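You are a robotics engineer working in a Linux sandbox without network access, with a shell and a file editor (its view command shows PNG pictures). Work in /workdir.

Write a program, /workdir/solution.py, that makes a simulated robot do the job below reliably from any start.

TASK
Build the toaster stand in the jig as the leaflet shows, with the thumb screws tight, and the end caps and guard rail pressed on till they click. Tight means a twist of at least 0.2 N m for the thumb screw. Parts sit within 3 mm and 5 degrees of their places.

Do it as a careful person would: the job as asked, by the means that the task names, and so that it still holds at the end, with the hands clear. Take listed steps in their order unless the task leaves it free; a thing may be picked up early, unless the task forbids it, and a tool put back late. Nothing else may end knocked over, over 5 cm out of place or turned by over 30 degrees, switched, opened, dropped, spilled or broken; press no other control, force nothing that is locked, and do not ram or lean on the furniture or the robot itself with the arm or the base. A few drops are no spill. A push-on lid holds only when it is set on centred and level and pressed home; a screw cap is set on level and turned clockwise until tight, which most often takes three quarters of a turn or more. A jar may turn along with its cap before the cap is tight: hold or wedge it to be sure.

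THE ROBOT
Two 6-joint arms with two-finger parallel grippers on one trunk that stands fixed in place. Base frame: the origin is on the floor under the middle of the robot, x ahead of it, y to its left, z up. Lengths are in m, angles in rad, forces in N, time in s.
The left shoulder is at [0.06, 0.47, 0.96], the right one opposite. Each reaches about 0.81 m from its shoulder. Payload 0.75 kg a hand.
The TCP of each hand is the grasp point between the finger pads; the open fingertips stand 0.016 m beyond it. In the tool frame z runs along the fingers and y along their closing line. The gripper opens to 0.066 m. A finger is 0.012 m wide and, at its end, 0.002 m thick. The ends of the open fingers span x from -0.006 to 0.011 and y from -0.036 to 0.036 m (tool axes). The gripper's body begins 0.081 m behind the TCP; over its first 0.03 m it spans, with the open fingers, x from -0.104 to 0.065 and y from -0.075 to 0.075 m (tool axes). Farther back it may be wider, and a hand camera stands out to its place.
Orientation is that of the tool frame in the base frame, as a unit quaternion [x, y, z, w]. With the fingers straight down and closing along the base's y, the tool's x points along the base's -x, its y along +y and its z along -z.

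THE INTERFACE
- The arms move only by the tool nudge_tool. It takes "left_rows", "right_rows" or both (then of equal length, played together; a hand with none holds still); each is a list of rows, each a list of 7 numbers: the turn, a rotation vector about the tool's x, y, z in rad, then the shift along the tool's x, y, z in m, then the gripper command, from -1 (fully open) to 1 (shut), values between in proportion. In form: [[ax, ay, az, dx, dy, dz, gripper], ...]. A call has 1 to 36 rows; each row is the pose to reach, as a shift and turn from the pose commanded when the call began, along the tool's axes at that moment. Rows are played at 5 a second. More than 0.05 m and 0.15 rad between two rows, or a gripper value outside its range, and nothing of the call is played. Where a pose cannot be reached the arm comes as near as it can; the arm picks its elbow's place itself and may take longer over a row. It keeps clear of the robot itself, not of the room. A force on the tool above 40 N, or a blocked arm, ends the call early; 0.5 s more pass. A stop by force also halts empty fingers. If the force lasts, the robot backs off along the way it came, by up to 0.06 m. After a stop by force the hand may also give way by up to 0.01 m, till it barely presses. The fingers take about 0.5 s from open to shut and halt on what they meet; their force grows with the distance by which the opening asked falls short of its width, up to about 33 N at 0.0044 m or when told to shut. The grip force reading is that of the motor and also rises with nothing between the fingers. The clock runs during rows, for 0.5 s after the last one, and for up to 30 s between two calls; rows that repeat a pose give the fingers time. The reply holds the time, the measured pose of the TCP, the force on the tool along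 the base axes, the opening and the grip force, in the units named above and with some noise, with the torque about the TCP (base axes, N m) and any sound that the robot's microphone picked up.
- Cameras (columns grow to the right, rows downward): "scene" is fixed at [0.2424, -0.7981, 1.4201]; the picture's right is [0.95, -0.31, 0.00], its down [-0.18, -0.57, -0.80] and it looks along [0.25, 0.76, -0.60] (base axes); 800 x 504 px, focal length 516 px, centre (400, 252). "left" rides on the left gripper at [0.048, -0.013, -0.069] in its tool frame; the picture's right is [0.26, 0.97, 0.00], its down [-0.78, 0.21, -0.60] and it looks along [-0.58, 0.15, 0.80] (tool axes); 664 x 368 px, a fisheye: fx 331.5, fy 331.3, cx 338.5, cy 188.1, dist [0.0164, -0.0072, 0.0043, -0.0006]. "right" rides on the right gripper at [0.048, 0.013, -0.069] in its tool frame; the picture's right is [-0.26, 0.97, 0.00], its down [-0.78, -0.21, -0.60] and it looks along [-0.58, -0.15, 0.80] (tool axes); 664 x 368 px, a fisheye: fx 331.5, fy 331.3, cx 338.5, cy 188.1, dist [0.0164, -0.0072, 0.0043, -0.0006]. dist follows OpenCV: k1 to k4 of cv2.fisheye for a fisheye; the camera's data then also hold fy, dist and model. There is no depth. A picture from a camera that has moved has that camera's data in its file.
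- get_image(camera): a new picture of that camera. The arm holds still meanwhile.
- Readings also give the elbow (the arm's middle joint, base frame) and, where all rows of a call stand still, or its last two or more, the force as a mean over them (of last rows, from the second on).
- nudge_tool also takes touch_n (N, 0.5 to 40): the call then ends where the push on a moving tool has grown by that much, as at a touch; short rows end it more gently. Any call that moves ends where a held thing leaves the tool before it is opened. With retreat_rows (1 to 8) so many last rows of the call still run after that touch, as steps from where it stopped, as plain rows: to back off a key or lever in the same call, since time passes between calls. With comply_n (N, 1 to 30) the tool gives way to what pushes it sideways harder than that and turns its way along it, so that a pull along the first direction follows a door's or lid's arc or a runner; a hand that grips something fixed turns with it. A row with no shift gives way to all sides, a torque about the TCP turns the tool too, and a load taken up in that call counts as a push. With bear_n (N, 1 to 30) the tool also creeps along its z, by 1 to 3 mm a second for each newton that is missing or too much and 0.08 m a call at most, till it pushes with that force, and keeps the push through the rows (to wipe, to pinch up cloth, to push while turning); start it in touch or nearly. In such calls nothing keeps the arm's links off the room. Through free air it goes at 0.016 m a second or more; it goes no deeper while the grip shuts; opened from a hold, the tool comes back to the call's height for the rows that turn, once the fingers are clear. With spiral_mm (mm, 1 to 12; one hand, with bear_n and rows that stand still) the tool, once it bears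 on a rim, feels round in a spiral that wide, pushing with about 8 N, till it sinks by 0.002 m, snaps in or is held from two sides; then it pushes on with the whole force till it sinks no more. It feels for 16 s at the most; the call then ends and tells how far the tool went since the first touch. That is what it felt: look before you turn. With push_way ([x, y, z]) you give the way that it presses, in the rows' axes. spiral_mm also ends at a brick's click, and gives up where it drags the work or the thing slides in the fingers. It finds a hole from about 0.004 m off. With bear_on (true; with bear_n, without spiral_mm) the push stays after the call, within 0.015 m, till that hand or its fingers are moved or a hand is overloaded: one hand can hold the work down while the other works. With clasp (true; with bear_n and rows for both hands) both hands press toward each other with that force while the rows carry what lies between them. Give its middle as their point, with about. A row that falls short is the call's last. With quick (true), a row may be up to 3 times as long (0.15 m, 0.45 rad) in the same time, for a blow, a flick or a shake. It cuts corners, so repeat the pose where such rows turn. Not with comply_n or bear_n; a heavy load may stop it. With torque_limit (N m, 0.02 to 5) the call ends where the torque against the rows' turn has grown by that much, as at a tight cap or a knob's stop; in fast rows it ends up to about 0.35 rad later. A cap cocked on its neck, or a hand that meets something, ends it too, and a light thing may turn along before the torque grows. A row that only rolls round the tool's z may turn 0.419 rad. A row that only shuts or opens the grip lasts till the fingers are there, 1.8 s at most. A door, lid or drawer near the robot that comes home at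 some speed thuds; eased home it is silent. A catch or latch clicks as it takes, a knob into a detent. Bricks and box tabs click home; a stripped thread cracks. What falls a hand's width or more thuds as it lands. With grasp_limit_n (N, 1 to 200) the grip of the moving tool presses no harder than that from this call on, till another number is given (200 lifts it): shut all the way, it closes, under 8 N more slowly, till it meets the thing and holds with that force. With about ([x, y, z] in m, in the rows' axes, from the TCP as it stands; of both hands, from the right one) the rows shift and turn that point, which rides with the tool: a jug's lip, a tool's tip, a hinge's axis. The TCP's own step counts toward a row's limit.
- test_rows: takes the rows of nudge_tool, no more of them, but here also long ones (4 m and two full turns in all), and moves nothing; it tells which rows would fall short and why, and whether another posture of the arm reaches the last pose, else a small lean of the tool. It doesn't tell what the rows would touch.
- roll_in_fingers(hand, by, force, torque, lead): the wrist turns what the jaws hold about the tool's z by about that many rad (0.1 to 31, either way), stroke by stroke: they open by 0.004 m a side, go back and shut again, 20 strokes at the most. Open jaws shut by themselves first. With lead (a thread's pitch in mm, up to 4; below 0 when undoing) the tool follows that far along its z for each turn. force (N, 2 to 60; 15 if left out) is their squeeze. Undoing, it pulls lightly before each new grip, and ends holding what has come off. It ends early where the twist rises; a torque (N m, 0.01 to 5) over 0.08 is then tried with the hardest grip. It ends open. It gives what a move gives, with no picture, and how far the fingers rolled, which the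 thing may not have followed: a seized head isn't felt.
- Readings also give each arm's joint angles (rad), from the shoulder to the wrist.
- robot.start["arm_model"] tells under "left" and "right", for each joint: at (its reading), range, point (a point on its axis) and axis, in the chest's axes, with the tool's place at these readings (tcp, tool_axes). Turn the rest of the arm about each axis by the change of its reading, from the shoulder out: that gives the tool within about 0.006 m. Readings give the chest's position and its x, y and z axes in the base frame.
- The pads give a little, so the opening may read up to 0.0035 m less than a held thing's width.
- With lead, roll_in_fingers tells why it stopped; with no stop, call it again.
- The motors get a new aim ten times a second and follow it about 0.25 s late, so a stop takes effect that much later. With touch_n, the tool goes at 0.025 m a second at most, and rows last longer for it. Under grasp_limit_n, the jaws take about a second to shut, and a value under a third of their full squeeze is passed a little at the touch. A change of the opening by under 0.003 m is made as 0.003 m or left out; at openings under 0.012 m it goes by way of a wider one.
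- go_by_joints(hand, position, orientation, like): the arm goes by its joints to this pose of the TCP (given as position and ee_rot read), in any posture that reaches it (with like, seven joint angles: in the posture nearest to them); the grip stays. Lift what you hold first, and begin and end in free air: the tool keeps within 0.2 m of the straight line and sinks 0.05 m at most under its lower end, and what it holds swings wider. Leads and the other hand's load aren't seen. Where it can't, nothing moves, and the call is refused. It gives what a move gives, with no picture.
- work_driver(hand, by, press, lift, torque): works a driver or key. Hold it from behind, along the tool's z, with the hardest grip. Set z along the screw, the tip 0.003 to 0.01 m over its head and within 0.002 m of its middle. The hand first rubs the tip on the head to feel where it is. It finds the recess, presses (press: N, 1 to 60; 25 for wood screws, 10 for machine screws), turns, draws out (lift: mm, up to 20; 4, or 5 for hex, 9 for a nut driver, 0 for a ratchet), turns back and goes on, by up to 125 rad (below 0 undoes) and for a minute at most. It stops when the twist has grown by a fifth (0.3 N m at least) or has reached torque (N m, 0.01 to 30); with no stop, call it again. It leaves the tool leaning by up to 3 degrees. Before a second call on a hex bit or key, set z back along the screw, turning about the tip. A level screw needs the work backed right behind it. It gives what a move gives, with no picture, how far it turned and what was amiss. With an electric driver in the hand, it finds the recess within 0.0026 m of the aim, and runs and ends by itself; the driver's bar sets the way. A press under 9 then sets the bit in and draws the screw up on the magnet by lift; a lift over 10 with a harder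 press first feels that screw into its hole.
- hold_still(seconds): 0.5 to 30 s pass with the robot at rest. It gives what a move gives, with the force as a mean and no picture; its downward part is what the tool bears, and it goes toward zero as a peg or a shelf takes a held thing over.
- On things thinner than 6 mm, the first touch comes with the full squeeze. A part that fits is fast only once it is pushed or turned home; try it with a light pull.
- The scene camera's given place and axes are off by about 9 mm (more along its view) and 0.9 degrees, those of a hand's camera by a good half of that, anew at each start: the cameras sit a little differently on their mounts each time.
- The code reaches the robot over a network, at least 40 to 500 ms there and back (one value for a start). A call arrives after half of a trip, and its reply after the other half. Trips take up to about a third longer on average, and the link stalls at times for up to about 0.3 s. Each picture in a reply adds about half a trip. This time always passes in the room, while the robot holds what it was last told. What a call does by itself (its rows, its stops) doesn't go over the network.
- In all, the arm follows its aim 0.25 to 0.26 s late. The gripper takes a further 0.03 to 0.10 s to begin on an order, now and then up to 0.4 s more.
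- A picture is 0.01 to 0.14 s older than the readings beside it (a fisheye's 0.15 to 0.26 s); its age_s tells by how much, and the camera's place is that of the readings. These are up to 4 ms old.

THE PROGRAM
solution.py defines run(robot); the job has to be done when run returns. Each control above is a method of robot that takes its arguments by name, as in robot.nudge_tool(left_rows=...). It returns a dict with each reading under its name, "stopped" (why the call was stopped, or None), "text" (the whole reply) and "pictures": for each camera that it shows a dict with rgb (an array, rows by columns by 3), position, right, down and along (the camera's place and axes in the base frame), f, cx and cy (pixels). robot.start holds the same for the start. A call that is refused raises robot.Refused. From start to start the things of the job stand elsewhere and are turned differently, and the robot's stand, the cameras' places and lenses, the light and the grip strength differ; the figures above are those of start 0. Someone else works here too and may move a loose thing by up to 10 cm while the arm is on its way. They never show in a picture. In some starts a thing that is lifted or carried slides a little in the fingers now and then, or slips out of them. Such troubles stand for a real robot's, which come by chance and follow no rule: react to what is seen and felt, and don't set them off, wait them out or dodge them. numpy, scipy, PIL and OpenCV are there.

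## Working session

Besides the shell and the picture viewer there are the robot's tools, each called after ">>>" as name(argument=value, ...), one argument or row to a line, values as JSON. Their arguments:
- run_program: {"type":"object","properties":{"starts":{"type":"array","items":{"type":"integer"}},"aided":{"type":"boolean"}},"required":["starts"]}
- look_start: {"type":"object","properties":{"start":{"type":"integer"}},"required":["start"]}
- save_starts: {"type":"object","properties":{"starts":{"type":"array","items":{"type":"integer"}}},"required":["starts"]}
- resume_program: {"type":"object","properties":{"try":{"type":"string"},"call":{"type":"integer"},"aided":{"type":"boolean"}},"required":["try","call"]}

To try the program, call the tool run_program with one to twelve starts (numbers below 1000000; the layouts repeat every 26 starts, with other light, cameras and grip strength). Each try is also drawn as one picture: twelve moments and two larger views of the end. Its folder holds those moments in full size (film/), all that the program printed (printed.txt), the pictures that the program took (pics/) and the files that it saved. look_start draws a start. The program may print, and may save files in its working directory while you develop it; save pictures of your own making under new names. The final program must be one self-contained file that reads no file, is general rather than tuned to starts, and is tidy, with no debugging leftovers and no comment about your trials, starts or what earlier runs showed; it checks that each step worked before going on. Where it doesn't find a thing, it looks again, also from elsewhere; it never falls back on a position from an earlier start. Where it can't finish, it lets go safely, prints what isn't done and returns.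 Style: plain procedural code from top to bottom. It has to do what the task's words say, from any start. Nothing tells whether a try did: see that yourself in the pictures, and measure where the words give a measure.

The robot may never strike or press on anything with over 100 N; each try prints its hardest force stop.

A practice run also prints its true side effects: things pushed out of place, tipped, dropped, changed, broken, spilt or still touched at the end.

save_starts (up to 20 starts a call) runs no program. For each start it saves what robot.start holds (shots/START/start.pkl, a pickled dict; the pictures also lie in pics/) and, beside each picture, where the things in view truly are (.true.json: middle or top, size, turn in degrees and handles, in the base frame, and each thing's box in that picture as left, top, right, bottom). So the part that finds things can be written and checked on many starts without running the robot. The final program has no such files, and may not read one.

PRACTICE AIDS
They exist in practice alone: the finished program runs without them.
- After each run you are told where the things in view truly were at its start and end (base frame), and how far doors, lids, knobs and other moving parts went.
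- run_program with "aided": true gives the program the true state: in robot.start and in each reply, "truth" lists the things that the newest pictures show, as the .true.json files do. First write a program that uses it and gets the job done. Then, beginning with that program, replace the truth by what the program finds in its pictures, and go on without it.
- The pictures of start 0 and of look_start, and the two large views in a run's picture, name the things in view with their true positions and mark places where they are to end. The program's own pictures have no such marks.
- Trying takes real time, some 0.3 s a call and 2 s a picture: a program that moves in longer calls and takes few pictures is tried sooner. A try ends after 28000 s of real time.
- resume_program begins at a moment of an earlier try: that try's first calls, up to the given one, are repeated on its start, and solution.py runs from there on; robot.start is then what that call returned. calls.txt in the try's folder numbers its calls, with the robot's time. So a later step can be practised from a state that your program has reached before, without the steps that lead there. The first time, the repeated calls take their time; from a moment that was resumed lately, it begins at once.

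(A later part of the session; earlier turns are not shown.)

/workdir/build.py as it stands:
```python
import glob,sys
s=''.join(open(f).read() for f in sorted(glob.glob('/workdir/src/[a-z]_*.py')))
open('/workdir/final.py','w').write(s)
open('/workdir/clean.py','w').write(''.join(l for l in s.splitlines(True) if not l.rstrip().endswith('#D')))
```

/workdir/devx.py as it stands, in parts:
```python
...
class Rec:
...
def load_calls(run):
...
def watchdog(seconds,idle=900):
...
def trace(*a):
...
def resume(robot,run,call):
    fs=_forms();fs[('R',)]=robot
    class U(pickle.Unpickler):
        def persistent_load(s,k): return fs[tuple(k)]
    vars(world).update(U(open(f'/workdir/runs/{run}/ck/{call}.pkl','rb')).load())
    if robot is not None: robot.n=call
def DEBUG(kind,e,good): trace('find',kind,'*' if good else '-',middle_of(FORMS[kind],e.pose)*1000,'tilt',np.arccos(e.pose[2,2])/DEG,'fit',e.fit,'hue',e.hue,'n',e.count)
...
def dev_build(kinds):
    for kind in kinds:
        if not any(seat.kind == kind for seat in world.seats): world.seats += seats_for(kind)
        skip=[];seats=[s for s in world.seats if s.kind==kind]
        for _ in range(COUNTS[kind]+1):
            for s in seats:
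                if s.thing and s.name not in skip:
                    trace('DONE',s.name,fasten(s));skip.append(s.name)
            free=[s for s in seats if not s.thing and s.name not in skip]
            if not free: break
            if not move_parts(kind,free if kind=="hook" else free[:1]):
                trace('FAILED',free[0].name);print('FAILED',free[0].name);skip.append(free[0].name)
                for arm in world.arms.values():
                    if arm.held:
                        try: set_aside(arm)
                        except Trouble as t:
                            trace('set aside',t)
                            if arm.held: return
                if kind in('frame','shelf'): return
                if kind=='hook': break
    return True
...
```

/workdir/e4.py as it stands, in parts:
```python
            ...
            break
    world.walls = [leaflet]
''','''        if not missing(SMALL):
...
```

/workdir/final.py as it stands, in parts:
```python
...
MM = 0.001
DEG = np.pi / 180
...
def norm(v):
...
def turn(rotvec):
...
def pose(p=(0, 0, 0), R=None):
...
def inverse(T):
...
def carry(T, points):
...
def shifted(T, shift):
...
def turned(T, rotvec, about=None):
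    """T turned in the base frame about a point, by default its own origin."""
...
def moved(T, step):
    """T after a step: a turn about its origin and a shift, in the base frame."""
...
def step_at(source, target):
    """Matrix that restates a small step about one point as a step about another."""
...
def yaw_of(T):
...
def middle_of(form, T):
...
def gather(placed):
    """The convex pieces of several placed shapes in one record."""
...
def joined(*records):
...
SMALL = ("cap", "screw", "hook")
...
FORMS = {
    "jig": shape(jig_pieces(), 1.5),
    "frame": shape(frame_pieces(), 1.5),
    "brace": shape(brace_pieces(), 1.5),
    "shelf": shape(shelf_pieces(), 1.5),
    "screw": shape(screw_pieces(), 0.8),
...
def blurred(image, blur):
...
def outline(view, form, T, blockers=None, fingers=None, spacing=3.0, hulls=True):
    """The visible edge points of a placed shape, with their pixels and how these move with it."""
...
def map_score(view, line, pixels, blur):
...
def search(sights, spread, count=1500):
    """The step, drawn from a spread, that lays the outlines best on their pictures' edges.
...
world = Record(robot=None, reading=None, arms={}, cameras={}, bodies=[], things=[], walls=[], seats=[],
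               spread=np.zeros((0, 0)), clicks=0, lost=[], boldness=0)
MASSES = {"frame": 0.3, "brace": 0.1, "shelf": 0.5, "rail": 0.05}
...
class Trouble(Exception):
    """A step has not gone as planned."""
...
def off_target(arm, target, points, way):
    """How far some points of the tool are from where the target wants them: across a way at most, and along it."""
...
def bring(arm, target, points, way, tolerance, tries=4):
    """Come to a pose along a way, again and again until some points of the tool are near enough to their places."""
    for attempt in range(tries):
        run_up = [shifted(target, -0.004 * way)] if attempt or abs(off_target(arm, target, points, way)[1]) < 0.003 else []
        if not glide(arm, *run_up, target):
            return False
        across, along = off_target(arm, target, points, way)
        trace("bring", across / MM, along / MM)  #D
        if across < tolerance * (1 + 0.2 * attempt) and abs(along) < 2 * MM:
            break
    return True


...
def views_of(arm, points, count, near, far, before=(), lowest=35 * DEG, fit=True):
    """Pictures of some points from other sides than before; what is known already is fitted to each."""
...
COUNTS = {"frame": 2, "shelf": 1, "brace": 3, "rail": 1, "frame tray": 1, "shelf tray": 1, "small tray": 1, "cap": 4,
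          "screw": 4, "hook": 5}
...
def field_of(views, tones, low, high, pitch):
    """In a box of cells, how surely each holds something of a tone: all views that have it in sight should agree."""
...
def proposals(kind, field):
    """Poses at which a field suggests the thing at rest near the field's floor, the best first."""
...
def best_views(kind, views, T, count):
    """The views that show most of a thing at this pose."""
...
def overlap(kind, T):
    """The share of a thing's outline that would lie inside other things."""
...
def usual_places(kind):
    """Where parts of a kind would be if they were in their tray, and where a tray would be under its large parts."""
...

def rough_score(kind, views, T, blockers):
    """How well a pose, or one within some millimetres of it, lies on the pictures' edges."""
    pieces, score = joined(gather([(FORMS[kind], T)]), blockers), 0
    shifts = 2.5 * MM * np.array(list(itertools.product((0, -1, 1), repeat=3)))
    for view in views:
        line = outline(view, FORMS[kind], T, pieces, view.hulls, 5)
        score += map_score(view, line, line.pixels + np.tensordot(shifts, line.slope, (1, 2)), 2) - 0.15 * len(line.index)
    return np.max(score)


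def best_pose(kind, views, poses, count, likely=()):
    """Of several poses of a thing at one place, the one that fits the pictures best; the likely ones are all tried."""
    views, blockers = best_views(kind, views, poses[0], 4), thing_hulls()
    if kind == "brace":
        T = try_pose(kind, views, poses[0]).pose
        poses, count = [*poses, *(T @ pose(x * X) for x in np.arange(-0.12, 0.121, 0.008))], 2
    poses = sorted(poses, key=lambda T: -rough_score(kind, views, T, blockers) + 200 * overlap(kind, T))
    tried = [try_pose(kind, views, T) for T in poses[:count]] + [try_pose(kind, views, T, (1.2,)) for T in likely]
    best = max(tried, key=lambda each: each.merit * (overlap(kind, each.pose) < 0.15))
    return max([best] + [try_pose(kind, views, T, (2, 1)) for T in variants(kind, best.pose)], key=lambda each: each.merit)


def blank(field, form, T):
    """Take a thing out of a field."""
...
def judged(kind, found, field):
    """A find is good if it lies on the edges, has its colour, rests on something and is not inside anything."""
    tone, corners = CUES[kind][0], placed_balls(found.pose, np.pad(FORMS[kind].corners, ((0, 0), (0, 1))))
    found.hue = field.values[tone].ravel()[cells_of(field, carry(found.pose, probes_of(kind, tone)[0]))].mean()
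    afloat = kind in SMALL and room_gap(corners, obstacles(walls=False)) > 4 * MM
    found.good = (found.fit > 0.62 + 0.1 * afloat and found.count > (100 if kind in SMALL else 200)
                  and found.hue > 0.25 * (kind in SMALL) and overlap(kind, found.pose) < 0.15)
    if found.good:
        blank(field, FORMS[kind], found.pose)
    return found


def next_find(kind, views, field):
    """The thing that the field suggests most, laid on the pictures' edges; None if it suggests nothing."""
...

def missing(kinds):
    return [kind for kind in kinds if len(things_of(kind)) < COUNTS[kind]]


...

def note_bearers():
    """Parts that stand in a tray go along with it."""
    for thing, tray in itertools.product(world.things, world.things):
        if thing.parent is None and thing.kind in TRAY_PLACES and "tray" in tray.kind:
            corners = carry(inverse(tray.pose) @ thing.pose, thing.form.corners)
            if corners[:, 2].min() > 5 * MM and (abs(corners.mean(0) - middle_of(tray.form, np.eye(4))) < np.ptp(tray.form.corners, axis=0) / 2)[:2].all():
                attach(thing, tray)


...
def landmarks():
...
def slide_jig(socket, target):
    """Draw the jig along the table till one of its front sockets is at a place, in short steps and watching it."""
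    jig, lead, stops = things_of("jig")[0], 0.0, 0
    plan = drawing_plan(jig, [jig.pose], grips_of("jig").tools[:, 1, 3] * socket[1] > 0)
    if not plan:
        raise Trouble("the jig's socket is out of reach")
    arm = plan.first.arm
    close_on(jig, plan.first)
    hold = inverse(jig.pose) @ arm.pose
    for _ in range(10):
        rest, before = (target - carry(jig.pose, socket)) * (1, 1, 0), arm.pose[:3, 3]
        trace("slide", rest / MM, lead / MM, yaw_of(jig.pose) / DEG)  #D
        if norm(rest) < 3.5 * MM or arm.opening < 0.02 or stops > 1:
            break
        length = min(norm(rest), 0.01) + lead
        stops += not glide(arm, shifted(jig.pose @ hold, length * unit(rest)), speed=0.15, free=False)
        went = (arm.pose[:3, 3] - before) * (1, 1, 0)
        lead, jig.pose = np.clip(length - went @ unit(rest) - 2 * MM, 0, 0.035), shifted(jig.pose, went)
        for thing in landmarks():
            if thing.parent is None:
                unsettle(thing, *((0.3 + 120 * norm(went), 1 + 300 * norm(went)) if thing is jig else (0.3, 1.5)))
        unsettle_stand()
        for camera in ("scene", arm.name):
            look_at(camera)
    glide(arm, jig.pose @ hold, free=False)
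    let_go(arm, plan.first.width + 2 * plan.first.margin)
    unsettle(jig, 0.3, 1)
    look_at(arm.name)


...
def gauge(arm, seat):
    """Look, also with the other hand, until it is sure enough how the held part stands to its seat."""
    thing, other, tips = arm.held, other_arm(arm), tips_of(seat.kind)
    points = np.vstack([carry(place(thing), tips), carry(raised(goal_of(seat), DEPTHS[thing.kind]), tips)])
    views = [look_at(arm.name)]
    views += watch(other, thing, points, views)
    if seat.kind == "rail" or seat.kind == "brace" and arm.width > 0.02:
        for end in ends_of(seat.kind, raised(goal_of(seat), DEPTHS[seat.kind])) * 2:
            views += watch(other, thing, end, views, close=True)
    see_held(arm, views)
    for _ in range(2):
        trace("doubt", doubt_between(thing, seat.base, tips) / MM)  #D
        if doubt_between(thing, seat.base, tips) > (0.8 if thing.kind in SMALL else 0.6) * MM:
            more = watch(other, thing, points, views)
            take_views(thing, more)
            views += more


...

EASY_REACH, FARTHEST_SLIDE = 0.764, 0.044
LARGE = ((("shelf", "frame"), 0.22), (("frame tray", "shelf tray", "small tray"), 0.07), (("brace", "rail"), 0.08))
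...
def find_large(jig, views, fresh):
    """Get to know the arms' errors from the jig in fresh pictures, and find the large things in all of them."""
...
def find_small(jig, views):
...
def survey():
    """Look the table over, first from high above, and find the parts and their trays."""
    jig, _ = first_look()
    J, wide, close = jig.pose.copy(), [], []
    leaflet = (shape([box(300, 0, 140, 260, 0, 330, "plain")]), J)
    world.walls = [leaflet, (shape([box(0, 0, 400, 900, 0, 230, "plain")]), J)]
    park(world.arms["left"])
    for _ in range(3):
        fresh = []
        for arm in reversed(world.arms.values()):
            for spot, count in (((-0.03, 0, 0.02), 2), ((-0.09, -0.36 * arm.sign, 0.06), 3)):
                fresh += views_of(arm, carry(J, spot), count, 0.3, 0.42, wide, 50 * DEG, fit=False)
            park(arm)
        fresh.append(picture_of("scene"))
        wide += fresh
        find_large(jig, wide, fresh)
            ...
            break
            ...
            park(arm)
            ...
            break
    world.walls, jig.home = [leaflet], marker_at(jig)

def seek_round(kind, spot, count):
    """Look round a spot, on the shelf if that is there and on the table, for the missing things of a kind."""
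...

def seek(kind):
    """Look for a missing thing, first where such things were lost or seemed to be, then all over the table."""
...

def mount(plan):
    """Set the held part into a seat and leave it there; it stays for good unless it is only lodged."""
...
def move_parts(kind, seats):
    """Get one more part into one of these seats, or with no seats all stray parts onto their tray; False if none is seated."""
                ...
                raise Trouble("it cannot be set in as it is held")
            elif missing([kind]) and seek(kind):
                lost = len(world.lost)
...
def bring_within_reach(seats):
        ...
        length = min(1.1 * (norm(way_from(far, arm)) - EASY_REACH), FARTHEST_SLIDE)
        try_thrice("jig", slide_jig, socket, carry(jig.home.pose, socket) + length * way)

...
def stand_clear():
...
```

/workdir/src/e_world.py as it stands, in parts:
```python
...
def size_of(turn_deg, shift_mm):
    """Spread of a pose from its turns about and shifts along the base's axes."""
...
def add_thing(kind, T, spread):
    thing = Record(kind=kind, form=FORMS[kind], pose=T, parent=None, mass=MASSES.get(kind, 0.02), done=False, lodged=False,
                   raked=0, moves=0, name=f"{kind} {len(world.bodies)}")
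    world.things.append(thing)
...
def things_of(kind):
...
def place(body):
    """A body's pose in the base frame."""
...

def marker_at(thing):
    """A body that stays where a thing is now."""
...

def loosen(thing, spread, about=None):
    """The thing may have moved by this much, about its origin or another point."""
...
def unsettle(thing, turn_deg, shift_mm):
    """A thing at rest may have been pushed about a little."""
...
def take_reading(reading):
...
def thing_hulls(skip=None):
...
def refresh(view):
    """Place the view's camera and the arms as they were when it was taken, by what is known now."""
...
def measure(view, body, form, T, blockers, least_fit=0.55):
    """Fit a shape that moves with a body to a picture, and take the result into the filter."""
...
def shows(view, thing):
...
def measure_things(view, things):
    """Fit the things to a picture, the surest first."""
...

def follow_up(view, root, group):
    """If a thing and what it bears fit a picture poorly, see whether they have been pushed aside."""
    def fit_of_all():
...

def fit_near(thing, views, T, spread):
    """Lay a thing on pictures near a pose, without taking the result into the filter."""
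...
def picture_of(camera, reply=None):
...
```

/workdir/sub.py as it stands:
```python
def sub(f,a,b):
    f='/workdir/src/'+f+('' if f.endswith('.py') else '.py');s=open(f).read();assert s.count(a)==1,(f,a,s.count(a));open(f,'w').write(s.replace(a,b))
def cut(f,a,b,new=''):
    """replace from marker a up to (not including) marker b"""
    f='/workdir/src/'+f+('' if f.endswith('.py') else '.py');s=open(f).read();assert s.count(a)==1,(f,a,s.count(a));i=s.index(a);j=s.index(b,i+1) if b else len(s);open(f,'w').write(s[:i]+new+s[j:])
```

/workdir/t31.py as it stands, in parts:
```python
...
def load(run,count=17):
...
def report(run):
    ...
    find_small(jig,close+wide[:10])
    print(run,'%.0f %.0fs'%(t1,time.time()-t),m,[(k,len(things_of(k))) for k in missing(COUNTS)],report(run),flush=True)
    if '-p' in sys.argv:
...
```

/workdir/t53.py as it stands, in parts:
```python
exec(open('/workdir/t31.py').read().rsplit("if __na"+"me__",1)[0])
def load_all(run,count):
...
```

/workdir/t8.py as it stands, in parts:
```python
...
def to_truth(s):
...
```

View /workdir/v/c.png

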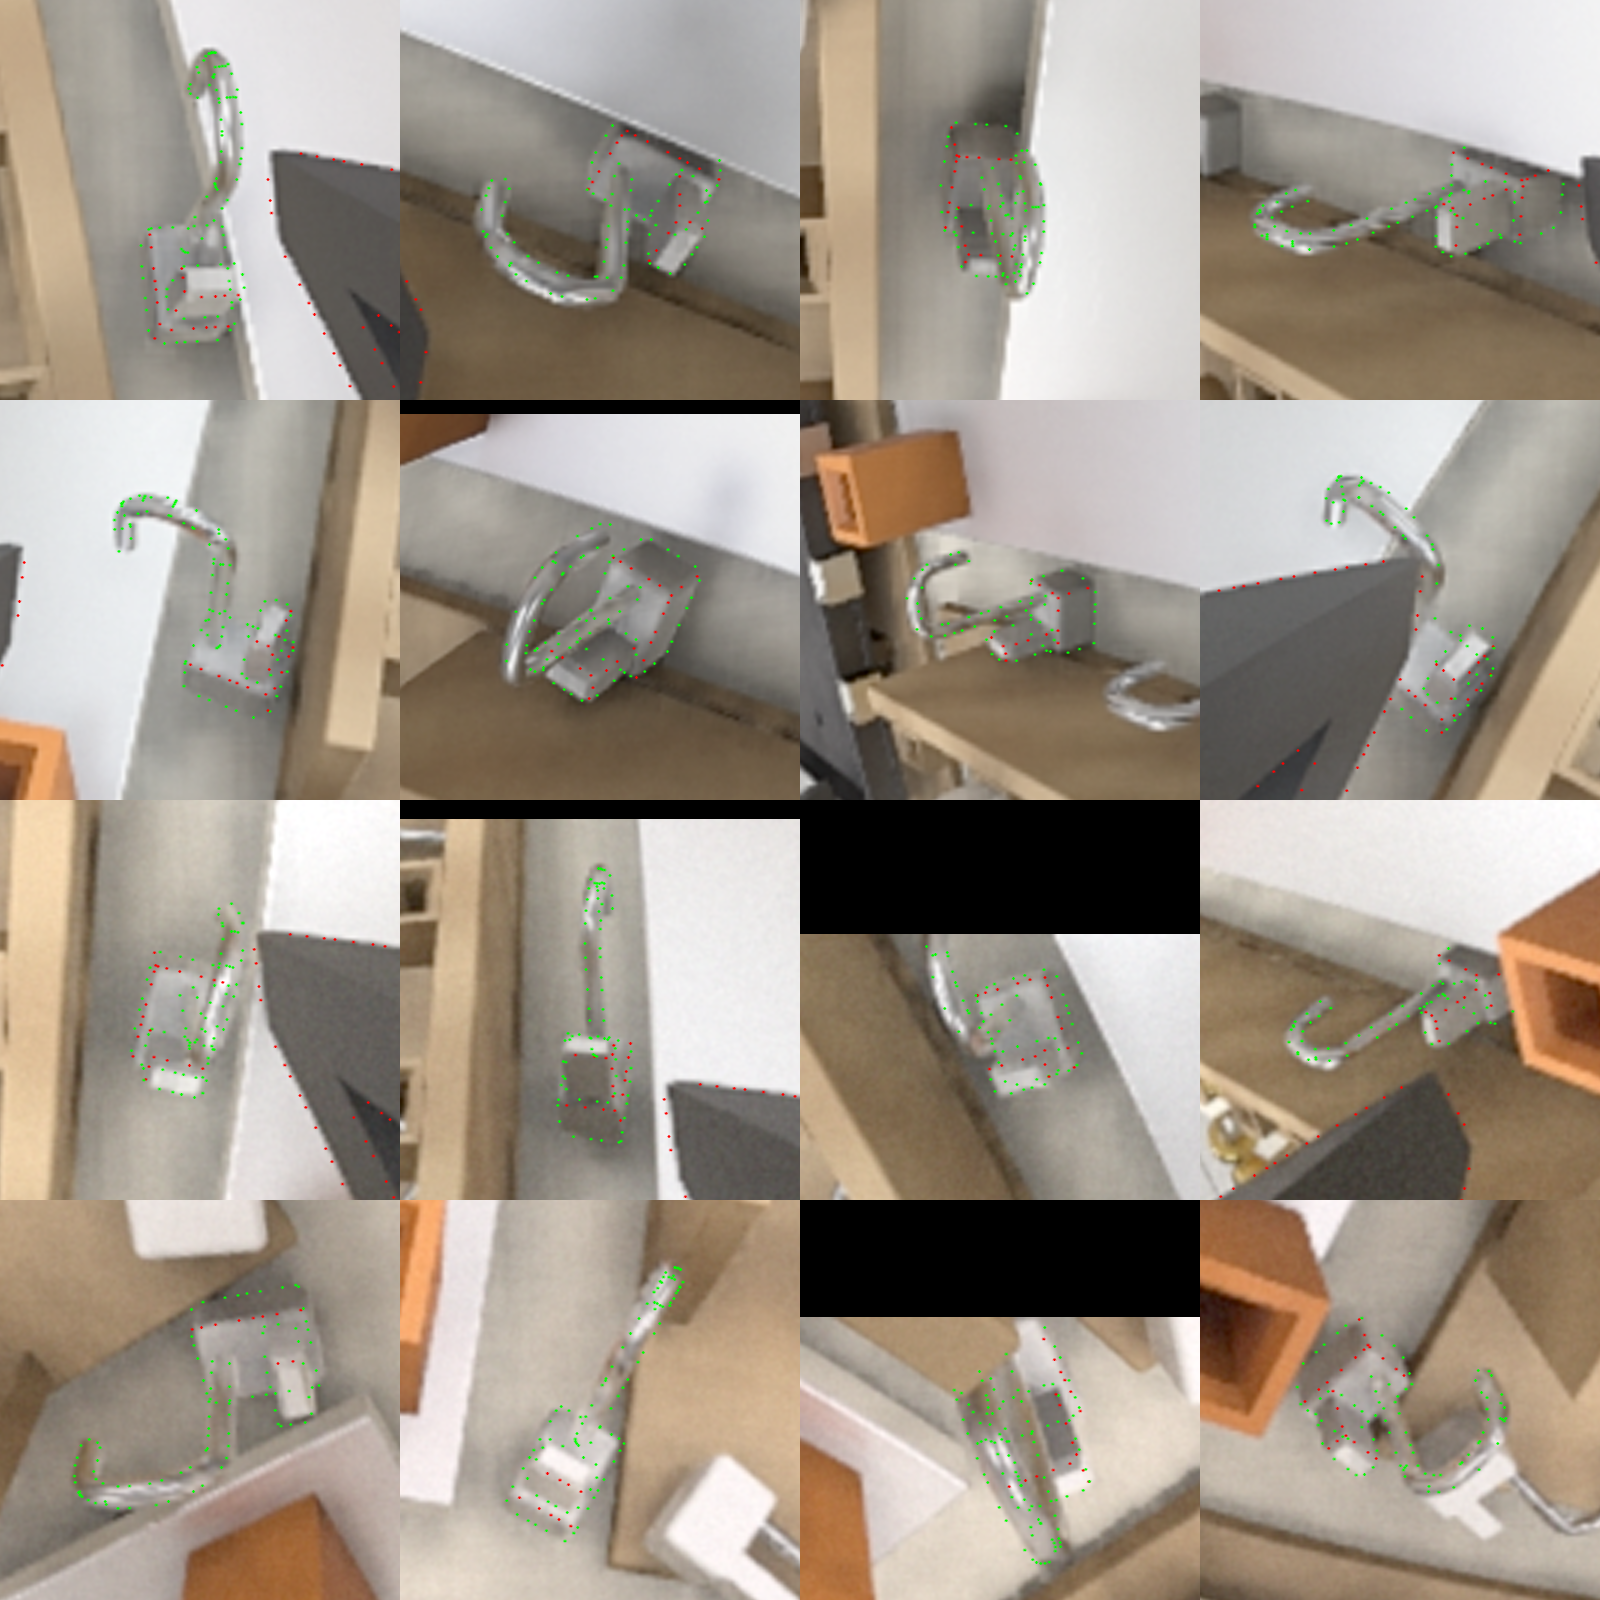

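```bash
cd /workdir && cat > t54.py <<'EOF'
exec(open('/workdir/t53.py').read().rsplit("if __na"+"me__",1)[0])
for run in sys.argv[1:]:
    jig,wide,close=load_all(run,int(os.environ.get('N',24)));G,tr=to_truth(int(run.split('start')[1]))
    cs=[carry(inverse(G),u['centre']) for u in tr if u['name']=='utensil hook']
    cs=[c for c in cs if all(norm(c-middle_of(t.form,place(t)))>.01 for t in things_of('hook'))];print(run,len(close),'missing',np.array(cs)*1000)
    m=jig.pose[:3,3];views=close+wide[:10];field=field_of(views,['steel','white'],m+(-.33,-.25,.002),m+(-.06,.25,.09),.0025)
    for cues in (('white','steel'),('steel',),('steel','white')):
        CUES['hook']=cues;P=[(T,s) for T,s in proposals('hook',field) if overlap('hook',T)<.3];out=[];seen=[]
        for k,(T,s) in enumerate(P[:80]):
            c=middle_of(FORMS['hook'],T)
            if any(norm(c-x)<.012 for x in seen): continue
            seen.append(c);out.append('%d:%.2f/t%d%s'%(k,s,np.arccos(T[2,2])/DEG,'*'*any(norm(c-x)<.008 for x in cs)))
        print('  ',cues,' '.join(out[:12]))
    CUES['hook']=('white','steel')
EOF
(timeout 500 python t54.py 036_start90 036_start94 > /tmp/a.txt 2>&1 &); timeout 500 python t54.py 036_start101 035_start94; sleep 15; cat /tmp/a.txt
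```

```text
036_start101 13 missing [[414.5 -96.6 767.9]
 [404.7 109.4 768. ]]
   ('white', 'steel') 0:0.27/t178 1:0.27/t84 2:0.26/t84 4:0.26/t175 7:0.25/t136 8:0.25/t74 10:0.25/t86 12:0.25/t93 13:0.25/t173 18:0.25/t170 25:0.24/t48 27:0.24/t14
   ('steel',) 0:0.21/t66 5:0.20/t44 6:0.20/t115 14:0.19/t54 17:0.19/t33 21:0.19/t62 31:0.18/t54 42:0.17/t45 45:0.17/t97 56:0.16/t50 57:0.16/t137 58:0.16/t45
   ('steel', 'white') 0:0.28/t178 1:0.28/t134 2:0.27/t42 6:0.26/t141 14:0.26/t170 27:0.25/t83 30:0.25/t169 31:0.25/t176 42:0.24/t131 43:0.24/t176 47:0.24/t160 62:0.23/t85
035_start94 13 missing [[ 464.2 -243.1  768.1]]
   ('white', 'steel') 0:0.26/t171 1:0.26/t161 6:0.24/t81 7:0.24/t80 8:0.24/t174 9:0.24/t97 12:0.23/t171 17:0.23/t77 18:0.23/t85 21:0.23/t87 22:0.23/t169 26:0.23/t95
   ('steel',) 0:0.18/t10 1:0.18/t176 2:0.18/t160 9:0.17/t2 16:0.16/t6 17:0.16/t5 19:0.16/t67 35:0.15/t88 36:0.15/t155 38:0.15/t171 39:0.15/t5 46:0.15/t5
   ('steel', 'white') 0:0.26/t157 1:0.26/t73 4:0.25/t168* 6:0.25/t171 12:0.23/t93 13:0.23/t64 16:0.23/t7 18:0.23/t141 21:0.23/t83 28:0.23/t173 38:0.23/t137 49:0.22/t86
036_start90 13 missing [[ 522.5 -205.5  768. ]
 [ 521.5 -105.5  768. ]]
   ('white', 'steel') 0:0.26/t92 1:0.25/t83 2:0.25/t6* 5:0.25/t14 6:0.24/t86 8:0.24/t178 17:0.24/t91 20:0.23/t172 22:0.23/t86 26:0.23/t179 27:0.23/t105 32:0.23/t114
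   ('steel',) 0:0.29/t174* 1:0.26/t167 3:0.24/t177* 13:0.22/t38 15:0.22/t150 22:0.20/t154 27:0.20/t95 31:0.19/t92 38:0.19/t94 41:0.19/t56 44:0.19/t137 60:0.18/t1
   ('steel', 'white') 0:0.27/t84 1:0.25/t155 2:0.25/t86 5:0.25/t14* 14:0.24/t101 16:0.24/t163 19:0.24/t6 25:0.24/t75 32:0.23/t111 33:0.23/t172 37:0.23/t176 41:0.23/t121
036_start94 13 missing [[ 465.  -242.1  768. ]]
   ('white', 'steel') 0:0.25/t67 37:0.23/t94 50:0.23/t106 54:0.22/t164 72:0.22/t178 77:0.22/t167
   ('steel',) 0:0.15/t2 1:0.15/t44* 3:0.14/t54 5:0.14/t38 7:0.14/t12 10:0.14/t47 14:0.13/t42 25:0.13/t52 34:0.12/t83 37:0.12/t113 42:0.12/t8 47:0.12/t3
   ('steel', 'white') 0:0.24/t81 2:0.24/t124 3:0.23/t141 4:0.23/t176 7:0.22/t80 9:0.22/t172 10:0.22/t178 15:0.22/t179 18:0.21/t94 23:0.21/t148 33:0.20/t84 34:0.20/t59
```

```bash
cd /workdir && cat > t55.py <<'EOF'
exec(open('/workdir/t53.py').read().rsplit("if __na"+"me__",1)[0])
def on_its_head(views, spot, floor):
    form, steps = FORMS["hook"], np.arange(-12, 13) * 2.5 * MM
    shifts, options = np.array(list(itertools.product(steps, steps, (0, 0.0083, 0.012)))), []
    for yaw in range(0, 360, 15):
        T = pose((*spot[:2], floor + form.high[2]), turn(yaw * DEG * Z) @ turn(np.pi * X))
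        scores = 0
        for view in views:
            line = outline(view, form, T, gather([(form, T)]), view.hulls, 5)
            scores += map_score(view, line, line.pixels + np.tensordot(shifts, line.slope, (1, 2)), 2)
        options += [(scores[k], shifted(T, shifts[k])) for k in np.argsort(-scores)[:3]]
    return [T for _, T in sorted(options, key=lambda o: -o[0])]
for run in sys.argv[1:]:
    jig,wide,close=load_all(run,int(os.environ.get('N',24)));G,tr=to_truth(int(run.split('start')[1]))
    cs=[carry(inverse(G),u['centre']) for u in tr if u['name']=='utensil hook']
    cs=[c for c in cs if all(norm(c-middle_of(t.form,place(t)))>.01 for t in things_of('hook'))];print(run,len(close),'missing',np.array(cs)*1000)
    views=close+wide[:10]
    for v in views: refresh(v)
    for c in cs:
      for off in ((.015,.01,0),(-.01,-.02,0)):
        t=time.time();spot=c+off;vs=best_views('hook',views,pose(spot+.01*Z),6);P=on_its_head(vs,spot,TABLE)
        f=best_pose('hook',views,P[:30],4)
        print('  ',[k for k,T in enumerate(P) if norm(middle_of(FORMS['hook'],T)-c)<.006][:4],'fit %.2f'%f.fit,f.count,(middle_of(FORMS['hook'],f.pose)-c)*1000,'%.1fs'%(time.time()-t))
EOF
(timeout 500 python t55.py 036_start90 036_start94 > /tmp/a.txt 2>&1 &); timeout 500 python t55.py 036_start101 035_start94; sleep 15; cat /tmp/a.txt
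```

```text
036_start101 13 missing [[414.5 -96.6 767.9]
 [404.7 109.4 768. ]]
   [0, 1, 2, 6] fit 0.75 363 [-1.2  0.5  1.2] 1.3s
   [0, 1, 2, 3] fit 0.75 361 [-1.2  0.5  1.2] 1.0s
   [0, 1, 2, 4] fit 0.79 420 [-0.2  0.3  2.3] 1.3s
   [0, 1, 2, 3] fit 0.76 426 [-0.2  0.2  2.7] 1.0s
035_start94 13 missing [[ 464.3 -243.1  768.1]]
   [0, 1, 3, 5] fit 0.79 221 [-0.9 -0.1  1.2] 1.1s
   [] fit 0.48 342 [-49.8 -32.6   7.7] 1.3s
036_start90 13 missing [[ 522.5 -205.5  768. ]
 [ 521.5 -105.5  768. ]]
   [0, 1, 2, 3] fit 0.78 210 [-0.1 -0.6  0.5] 1.4s
   [0, 1, 2, 9] fit 0.78 212 [-0.  -0.5  0.6] 0.8s
   [0, 1, 2, 26] fit 0.78 343 [-0.2  0.   0.4] 1.4s
   [0, 1, 2, 3] fit 0.78 341 [-0.1 -0.   0.3] 0.9s
036_start94 13 missing [[ 465.  -242.4  768. ]]
   [0, 1, 5, 12] fit 0.80 308 [-0.4 -0.   1.2] 1.1s
   [7, 10, 13, 47] fit 0.88 42 [0.4 0.6 0.5] 1.4s
```

```bash
cd /workdir && cat > e5.py <<'EOF'
exec(open('sub.py').read())
sub('z_job','carry(jig.home.pose, socket)','carry(jig.pose, socket)')
sub('z_job','world.walls, jig.home = [leaflet], marker_at(jig)','world.walls = [leaflet]')
cut('e_world','def marker_at(','def loosen(thing')
sub('z_job','EASY_REACH, FARTHEST_SLIDE = 0.764, 0.044','EASY_REACH, FARTHEST_SLIDE = 0.764, 0.043')
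sub('z_job','''    for _ in range(2):
        for arm in reversed(world.arms.values()):
            close += views_of(arm, carry(J, (-0.2, -0.09 * arm.sign, 0.02)), 3,''','''    for ahead in (-0.2, -0.14):
        for arm in reversed(world.arms.values()):
            close += views_of(arm, carry(J, (ahead, -0.09 * arm.sign, 0.02)), 3,''')
# --- finding
cut('i_find','def rough_score(','def best_pose(','''def rough_scores(kind, views, T, blockers, shifts):
    """How well a pose lies on the pictures' edges after each of some shifts."""
    pieces, scores = joined(gather([(FORMS[kind], T)]), blockers), np.zeros(len(shifts))
    for view in views:
        line = outline(view, FORMS[kind], T, pieces, view.hulls, 5)
        scores += map_score(view, line, line.pixels + np.tensordot(shifts, line.slope, (1, 2)), 2) - 0.15 * len(line.index)
    return scores


''')
sub('i_find','''    poses = sorted(poses, key=lambda T: -rough_score(kind, views, T, blockers) + 200 * overlap(kind, T))
''','''    shifts = 2.5 * MM * np.array(list(itertools.product((0, -1, 1), repeat=3)))
    poses = sorted(poses, key=lambda T: 200 * overlap(kind, T) - rough_scores(kind, views, T, blockers, shifts).max())
''')
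sub('i_find','''    found.good = (found.fit > 0.62 + 0.1 * afloat and found.count > (100 if kind in SMALL else 200)
                  and found.hue > 0.25 * (kind in SMALL) and overlap(kind, found.pose) < 0.15)
''','''    enough = (found.fit - 0.5) * found.count > 42 if kind == "hook" else found.count > (100 if kind in SMALL else 200)
    found.good = (enough and found.fit > 0.62 + 0.1 * afloat and found.hue > 0.25 * (kind in SMALL)
                  and overlap(kind, found.pose) < 0.15)
''')
cut('i_find','def missing(kinds)','def note_bearers(','''def upturned_hook(views, field):
    """A hook that stands on its head in the shade shows little but its wire; the likeliest one, or None."""
    wires = field.values["steel"][int(0.036 / field.pitch):int(0.062 / field.pitch)]
    heat = blurred(wires.max(0), 2)
    i, k = np.unravel_index(heat.argmax(), heat.shape)
    wires[:, max(i - 8, 0):i + 9, max(k - 8, 0):k + 9] = 0
    spot, steps = field.low + (i * field.pitch, k * field.pitch, 0.011), np.arange(-12, 13) * 2.5 * MM
    shifts, options = np.array(list(itertools.product(steps, steps, (0, 0.0083, 0.012)))), []
    views = best_views("hook", views, pose(spot + 0.03 * Z), 6)
    for yaw in range(0, 360, 15):
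        T = pose(spot, turn(yaw * DEG * Z) @ turn(np.pi * X))
        scores = rough_scores("hook", views, T, gather([]), shifts)
        options += [(scores[n], shifted(T, shifts[n])) for n in np.argsort(-scores)[:3]]
    poses = [T for _, T in sorted(options, key=lambda option: -option[0])]
    return judged("hook", best_pose("hook", views, poses[:30], 3), field)


def missing(kinds):
    return [kind for kind in kinds if len(things_of(kind)) < COUNTS[kind]]


def take_in(kind, views, found):
    """Add a good find to what is known; a doubtful one is noted as a place to look at again."""
    if DEBUG: DEBUG(kind, found, found.good)  #D
    if found.good:
        level = 3 if kind in SMALL else 1 if kind == "brace" else 0.3
        thing = add_thing(kind, found.pose, size_of((level, level, 3 if kind in SMALL else 1), 2))
        for view in best_views(kind, views, found.pose, 4):
            measure(view, thing, thing.form, place(thing), thing_hulls(thing))
        take_reading(world.reading)
    elif kind in SMALL and found.fit > 0.45 and found.hue > 0.45:
        world.lost.insert(0, Record(kind=kind, pose=found.pose))


def find_missing(kind, views, field):
    """Find the missing things of a kind: in their usual places first, then wherever the field suggests them."""
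    usual = [best_pose(kind, views, [T], 1) for T in usual_places(kind) if kind not in SMALL and missing([kind])]
    for found in sorted(usual, key=lambda found: -found.merit):
        if missing([kind]):
            take_in(kind, views, judged(kind, found, field))
    wires, doubtful = field.values["steel"].copy() if kind == "hook" else None, 0
    while missing([kind]) and doubtful < 5 and (found := next_find(kind, views, field)):
        take_in(kind, views, found)
        doubtful += not found.good
    if kind == "hook":
        field.values["steel"] = wires
        for hook in things_of("hook"):
            blank(field, hook.form, place(hook))
        for _ in range(10):
            if missing([kind]):
                take_in(kind, views, upturned_hook(views, field))


''')
sub('i_find','''        for kind in kinds:
            take_in(kind, views, field)''','''        for kind in missing(kinds):
            find_missing(kind, views, field)''')
sub('i_find','''the likeliest one, or None."""''','''the likeliest one."""''')
# --- things that are moved far
cut('e_world','def follow_up(','def fit_near(','''def fit_of_all(views, things):
    """How well some things have fitted some pictures; not a number if too little of them shows."""
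    fits, counts = np.transpose([view.fits[thing.name] for view in views for thing in things])
    return fits @ counts / counts.sum() if counts.sum() > 120 else np.nan


def sights_of(views, root, group, spacing):
    pieces = thing_hulls()
    return [(view, outline(view, thing.form, place(thing), pieces, view.hulls, spacing), step_at(root.pose[:3, 3], place(thing)[:3, 3]))
            for view in views for thing in group]


def comb_round(views, root, group):
    """Put a thing, with what it bears, where the pictures show it best within a hand's breadth of its place."""
    T, options = root.pose, []
    for x, y, yaw in itertools.product(np.arange(-2, 3) * 0.042, np.arange(-2, 3) * 0.042, (0, -16, 16)):
        root.pose = shifted(turned(T, yaw * DEG * Z, middle_of(root.form, T)), (x, y, 0))
        for size, count in ((1, 800), (0.25, 200)):
            spread = size_of((0.1, 0.1, 6 * size), (16 * size, 16 * size, 0.5))
            root.pose = moved(root.pose, search(sights_of(views, root, group, 12), spread, count))
        sights = sights_of(views, root, group, 6)
        options.append((sum(map_score(view, line, line.pixels[None], 2)[0] - 0.15 * len(line.index) for view, line, _ in sights), root.pose))
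    root.pose = max(options, key=lambda option: option[0])[1]


def follow_up(view, root, group):
    """If a thing and what it bears fit a picture poorly, see whether they have been pushed aside or put elsewhere."""
    before, views = fit_of_all([view], group), [view]
    for far in (False, True) if before < 0.45 and root.combed < 4 else (False,) if before < 0.58 else ():
        if far and view.camera != "scene":
            views.append(picture_of("scene"))
            measure_things(views[1], group)
            if fit_of_all(views[1:], group) > 0.62:
                break
        spread, fits, states = world.spread.copy(), dict(view.fits), [dict(vars(body)) for body in world.bodies]
        if far:
            comb_round(views, root, group)
        unsettle(root, 2, 7)
        for each, thing in itertools.product(views[::-1], sorted(group, key=lambda thing: -fits[thing.name][1])):
            measure_things(each, [thing])
        trace("follow up", root.name, far, before, fit_of_all(views, group), root.pose[:3, 3] / MM)  #D
        if fit_of_all(views, group) > max(before + 0.15, 0.68):
            break
        world.spread, view.fits = spread, fits
        for body, state in zip(world.bodies, states):
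            vars(body).update(state)
        root.combed += far
        refresh(view)


''')
sub('e_world','raked=0, moves=0,','raked=0, moves=0, combed=0,')
sub('g_move','''    for attempt in range(tries):
        run_up''','''    if off_target(arm, target, points, way)[0] > 0.025:
        raise Trouble("things are not where they were")
    for attempt in range(tries):
        run_up''')
EOF
python e5.py && python build.py && python chk.py | grep -v ^unused\ ; sed -i 's/    if robot is not None: robot.n=call/    for t in world.things: vars(t).setdefault("moves",0);vars(t).setdefault("combed",0)\n    if robot is not None: robot.n=call/' devx.py; cat > t56.py <<'EOF'
exec(open('/workdir/t31.py').read().rsplit("if __na"+"me__",1)[0])
for run in [a for a in sys.argv[1:] if a[0]!='-']:
    t=time.time();jig,wide,close=load(run,24);find_large(jig,wide,wide);close=[v for v in close if v.camera!='scene']
    for v in close[:6]: measure_things(v,world.things)
    find_small(jig,close[:6]+wide[:10]);a=[(k,len(things_of(k))) for k in missing(COUNTS)];t1=time.time()-t
    if a:
        for v in close[6:12]: measure_things(v,world.things)
        find_small(jig,close[:12]+wide[:10])
    print(run,'%.0f %.0fs'%(t1,time.time()-t),a,[(k,len(things_of(k))) for k in missing(COUNTS)],report(run),flush=True)
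EOF
(timeout 500 python t56.py 036_start90 035_start94 036_start95 > /tmp/a.txt 2>&1 &); timeout 500 python t56.py 036_start101 035_start90 035_start101; sleep 25; cat /tmp/a.txt
```

```text
3393 lines; long: 29 94
036_start101 46 46s [] [] 
035_start90 36 36s [] [] 
035_start101 46 67s [('hook', 4)] [] 
036_start90 34 34s [] [] 
035_start94 47 69s [('hook', 4)] [('hook', 4)] 
036_start95 45 67s [('hook', 4)] [('hook', 4)] 
```

```bash
cd /workdir && (timeout 500 python t56.py 035_start94 -v 2>&1 | grep -v "find [^h]" | cut -c1-100 | tail -16 > /tmp/a.txt  &); timeout 500 python t56.py 036_start95 -v | grep -v "find [^h]"| cut -c1-100 | tail -33; sleep 5; echo; cat /tmp/a.txt; grep "find hook \*" runs/036_start95/log.txt
```

```text
    find hook * [413.0 -233.9 785.9] tilt 1.52 fit 0.82 hue 0.63 n 327
    find hook - [278.8 -434.6 788.5] tilt 31.1 fit 0.28 hue 0.44 n 119
    find hook - [510.6 -345.3 783.5] tilt 174.3 fit 0.49 hue 0.69 n 228
    find hook * [363.9 -15.7 756.3] tilt 108.6 fit 0.67 hue 0.71 n 387
    find hook - [530.8 -364.6 763.9] tilt 176.5 fit 0.48 hue 0.63 n 288
    find hook - [521.2 -301.8 763.0] tilt 85.9 fit 0.16 hue 0.37 n 202
    find hook - [490.5 -20.4 782.3] tilt 176.7 fit 0.45 hue 0.73 n 296
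    find hook - [416.0 -258.5 765.9] tilt 163.4 fit 0.56 hue 0.25 n 274
    find hook - [332.7 52.4 776.7] tilt 170.2 fit 0.36 hue 0.34 n 50
    find hook - [366.7 21.1 775.0] tilt 170.8 fit 0.42 hue 0.21 n 349
    find hook - [283.6 32.9 766.6] tilt 167.1 fit 0.31 hue 0.55 n 73
    find hook - [345.5 -81.7 767.0] tilt 170.9 fit 0.52 hue 0.26 n 236
    find hook - [431.1 -363.4 763.7] tilt 168.8 fit 0.38 hue 0.10 n 230
    find hook - [411.5 -259.1 776.6] tilt 169.2 fit 0.44 hue 0.37 n 390
    find hook - [373.0 50.4 776.6] tilt 173.7 fit 0.65 hue 0.08 n 64
    find hook - [326.7 -163.2 763.7] tilt 167.6 fit 0.35 hue 0.53 n 310
    find hook - [412.2 -258.4 763.7] tilt 153.0 fit 0.60 hue 0.25 n 220
    find hook - [276.8 49.4 806.1] tilt 10.1 fit 0.31 hue 0.32 n 121
    find hook - [270.4 -428.9 787.0] tilt 60.0 fit 0.39 hue 0.30 n 143
    find hook - [298.6 12.0 750.5] tilt 64.7 fit 0.49 hue 0.67 n 262
    find hook - [530.9 -367.7 784.5] tilt 162.6 fit 0.47 hue 0.34 n 265
    find hook - [490.8 -29.3 759.4] tilt 80.3 fit 0.45 hue 0.66 n 274
    find hook - [324.2 -71.2 765.2] tilt 165.8 fit 0.33 hue 0.49 n 349
    find hook - [352.8 46.2 757.6] tilt 167.9 fit 0.47 hue 0.25 n 115
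    find hook - [415.9 -258.4 766.5] tilt 171.3 fit 0.59 hue 0.25 n 284
    find hook - [348.7 -173.0 770.8] tilt 169.8 fit 0.45 hue 0.27 n 296
    find hook - [448.2 -96.0 759.2] tilt 174.7 fit 0.47 hue 0.54 n 269
    find hook * [515.0 -361.3 770.1] tilt 178.4 fit 0.75 hue 0.67 n 339
    find hook - [325.5 -112.7 764.7] tilt 176.1 fit 0.33 hue 0.50 n 315
    find hook - [479.8 -32.3 767.6] tilt 179.7 fit 0.51 hue 0.09 n 299
    find hook - [280.4 34.2 776.7] tilt 171.1 fit 0.30 hue 0.25 n 228
    find hook - [351.5 41.4 761.5] tilt 177.2 fit 0.47 hue 0.30 n 86
036_start95 40 63s [('hook', 3)] [('hook', 4)] 

40 131/28 find hook * [416.5 -327.0 756.3] tilt 84.6 fit 0.79 hue 0.67 n 405
40 132/29 find hook * [412.9 -233.8 785.8] tilt 1.65 fit 0.82 hue 0.63 n 327
40 137/32 find hook * [365.3 -15.3 761.4] tilt 119.0 fit 0.77 hue 0.68 n 517
40 140/34 find hook * [515.3 -361.0 769.3] tilt 178.7 fit 0.77 hue 0.62 n 263
55 198/43 find hook * [414.2 -261.9 766.5] tilt 82.5 fit 0.78 hue 0.36 n 373
```

```bash
cd /workdir && cat /tmp/a.txt | tail -14; cat > e6.py <<'EOF'
exec(open('sub.py').read())
sub('i_find','''        world.lost.insert(0, Record(kind=kind, pose=found.pose))''','''        world.hints.append(Record(kind=kind, pose=found.pose, merit=found.merit))''')
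sub('e_world','clicks=0, lost=[],','clicks=0, lost=[], hints=[],')
cut('z_job','def seek(kind):','def mount(','''def seek(kind, count=25):
    """Look at so many spots for a missing thing: where such things were lost or seemed to be, then all over the table."""
    J, spots = place(things_of("jig")[0]), []
    hints = world.lost[::-1] + sorted(world.hints, key=lambda hint: -hint.merit)
    for hint in (middle_of(FORMS[kind], hint.pose) for hint in hints if hint.kind == kind):
        if len(spots) < 3 and all(norm(hint - spot) > 0.05 for spot in spots):
            spots.append(hint)
    first, world.hints = spots[0] if spots else carry(J, (-0.15, 0, 0)), []
    steps = itertools.product((-0.26, -0.14, 0.04, 0.22), np.arange(-3, 4) * 0.16) if kind in SMALL else [(-0.05, y) for y in (-0.35, 0, 0.35)]
    spots += sorted((carry(J, (x, y, 0)) for x, y in steps), key=lambda spot: norm((spot - first)[:2]))
    return any(seek_round(kind, spot, 4 if k < 3 else 3) for k, spot in enumerate(spots[:count]))


''')
sub('z_job','def seek(kind, count=25):','def seek(kind, count=31):')
sub('z_job','elif missing([kind]) and seek(kind):','elif missing([kind]) and seek(kind, 31 if seats else 7):')
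EOF
python e6.py && python build.py && python chk.py | grep -v ^unused\ ; cat > t57.py <<'EOF'
exec(open('/workdir/final.py').read());exec(open('/workdir/devx.py').read())
def trace(*a): print('   ',' '.join(map(_f,a)))
run='036_start91';resume(None,run,72);C=load_calls(run);print([(i,c[0],c[1].get('camera')) for i,c in enumerate(C) if i>68 and c[0]=='get_image'])
class R:
    def get_image(s,camera): return C[int(sys.argv[1])][2]
world.robot=R()
sc=[i for i,c in enumerate(C) if c[1].get('camera')=='scene'];print(sc)
jig=things_of('jig')[0];print(jig.pose[:3,3])
for i in range(73,76):
    if C[i][0]!='get_image': take_reading(C[i][2])
v=picture_of('right',C[75][2]);measure_things(v,landmarks());print(v.fits)
t=time.time();comb_round([v],jig,[jig]);print(jig.pose[:3,3],yaw_of(jig.pose)/DEG,time.time()-t)
unsettle(jig,2,7);measure_things(v,[jig]);print(v.fits[jig.name],jig.pose[:3,3],yaw_of(jig.pose)/DEG)
EOF
python t57.py 0
```

```text
    find hook - [455.4 -232.7 779.4] tilt 157.6 fit 0.58 hue 0.58 n 260
    find hook - [471.8 -216.4 781.4] tilt 172.2 fit 0.41 hue 0.64 n 255
    find hook - [368.3 -1.1 797.8] tilt 32.1 fit 0.40 hue 0.50 n 173
    find hook - [463.4 -243.4 769.1] tilt 177.2 fit 0.77 hue 0.23 n 220
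    find hook - [283.5 28.6 760.8] tilt 172.8 fit 0.38 hue 0.00 n 132
    find hook - [325.1 -108.5 781.8] tilt 173.1 fit 0.37 hue 0.33 n 389
    find hook - [336.0 -134.7 765.8] tilt 164.5 fit 0.46 hue 0.21 n 364
    find hook - [369.3 2.4 769.4] tilt 177.0 fit 0.55 hue 0.08 n 78
    find hook - [502.7 -82.8 766.7] tilt 169.8 fit 0.53 hue 0.30 n 275
    find hook - [472.7 -109.1 776.7] tilt 175.4 fit 0.41 hue 0.57 n 339
    find hook - [282.9 -16.1 770.6] tilt 179.0 fit 0.42 hue 0.32 n 301
    find hook - [361.1 -218.8 774.4] tilt 174.6 fit 0.47 hue 0.10 n 156
    find hook - [454.2 -188.6 763.1] tilt 176.1 fit 0.42 hue 0.42 n 107
035_start94 48 70s [('hook', 4)] [('hook', 4)] 
3396 lines; long: 29 95
[(72, 'get_image', 'right'), (75, 'get_image', 'right'), (78, 'get_image', 'right'), (84, 'get_image', 'right'), (87, 'get_image', 'right'), (92, 'get_image', 'right')]
[26]
[ 0.562 -0.09   0.74 ]
{'shelf 6': (0.7858695588542943, 358), 'frame 7': (0.0, 0), 'rail 15': (0.8628598541287459, 46), 'frame 8': (0.0, 0), 'small tray 11': (0.8279849029580378, 315), 'jig 5': (0.16515354240431665, 168), 'shelf tray 10': (0.6606640795946375, 98), 'frame tray 9': (0.0, 0), 'brace 12': (0.0, 0), 'brace 13': (0.0, 0), 'brace 14': (0.0, 0)}
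[ 0.484 -0.058  0.741] 0.6203247359572837 0.6203048229217529
(0.5433648272792221, 107) [ 0.484 -0.058  0.741] 0.6203247359572837
```

```bash
cd /workdir && python - <<'EOF'
exec(open('sub.py').read())
sub('i_find','''    found.good = (enough and found.fit > 0.62 + 0.1 * afloat and found.hue > 0.25 * (kind in SMALL)
                  and overlap(kind, found.pose) < 0.15)
''','''    coloured = found.hue > 0.25 * (kind in SMALL) or kind == "hook" and found.fit > 0.74
    found.good = enough and coloured and found.fit > 0.62 + 0.1 * afloat and overlap(kind, found.pose) < 0.15
''')
EOF
python build.py; sed -i 's/    if robot is not None: robot.n=call/    vars(world).setdefault("hints",[])\n    if robot is not None: robot.n=call/' devx.py; cat > solution.py <<'EOF'
exec(open('/workdir/final.py').read());exec(open('/workdir/devx.py').read())
def run(robot):
    watchdog(900);resume(Rec(robot),'036_start91',72)
    move_parts('screw', [])
    stand_clear();j=things_of('jig')[0];print(j.pose[:3,3],yaw_of(j.pose)/DEG)
EOF
ls runs/036_start91/ck
```

```text
57.pkl
65.pkl
72.pkl
84.pkl
92.pkl
```

>>> resume_program(
  try="036_start91",
  call=72,
)

```text
start 91: the program ran to its end; ended at 279 s after 21 calls; force stops 0; side effects: none; picture: runs/037_start91/film.png
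truly, at the start (base frame, m): assembly jig middle [0.553, -0.09, 0.764], turned -90.0 degrees; side frame middle [0.468, -0.46, 0.851], turned 90.0 degrees; side frame middle [0.468, -0.525, 0.851], turned 90.0 degrees; cross brace middle [0.517, -0.276, 0.747], turned -1.0 degrees; cross brace middle [0.468, -0.362, 0.764], turned 0.0 degrees; cross brace middle [0.468, -0.406, 0.764], turned 0.0 degrees; steel shelf middle [0.473, 0.222, 0.77], turned 0.0 degrees; utensil hook middle [0.36, -0.005, 0.754], turned -153.0 degrees; utensil hook middle [0.368, -0.04, 0.784], turned -90.0 degrees; utensil hook middle [0.367, -0.085, 0.754], turned 79.0 degrees; utensil hook middle [0.363, -0.139, 0.754], turned -88.0 degrees; utensil hook middle [0.35, -0.254, 0.754], turned 111.0 degrees; guard rail middle [0.473, 0.365, 0.781], turned 0.0 degrees; thumb screw middle [0.347, 0.071, 0.758], turned -97.0 degrees; end cap middle [0.311, -0.122, 0.758], turned -90.0 degrees; thumb screw middle [0.288, 0.043, 0.756], turned 117.0 degrees
truly, at the end (base frame, m): assembly jig middle [0.604, -0.08, 0.764], turned -94.0 degrees; side frame middle [0.468, -0.46, 0.851], turned 90.0 degrees; side frame middle [0.468, -0.525, 0.851], turned 90.0 degrees; cross brace middle [0.465, -0.317, 0.764], turned 0.0 degrees; cross brace middle [0.468, -0.362, 0.764], turned 0.0 degrees; cross brace middle [0.468, -0.406, 0.764], turned 0.0 degrees; steel shelf middle [0.473, 0.222, 0.77], turned 0.0 degrees; utensil hook middle [0.359, -0.005, 0.754], turned -153.0 degrees; utensil hook middle [0.368, -0.04, 0.784], turned -90.0 degrees; utensil hook middle [0.366, -0.085, 0.754], turned 79.0 degrees; utensil hook middle [0.363, -0.14, 0.754], turned -77.0 degrees; utensil hook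 middle [0.35, -0.254, 0.754], turned 112.0 degrees; guard rail middle [0.473, 0.365, 0.781], turned 0.0 degrees; thumb screw middle [0.346, 0.07, 0.758], turned -97.0 degrees; end cap middle [0.311, -0.122, 0.758], turned -90.0 degrees; thumb screw middle [0.288, 0.043, 0.756], turned 119.0 degrees
[ 0.612 -0.08   0.74 ] -3.8860561516073857
```

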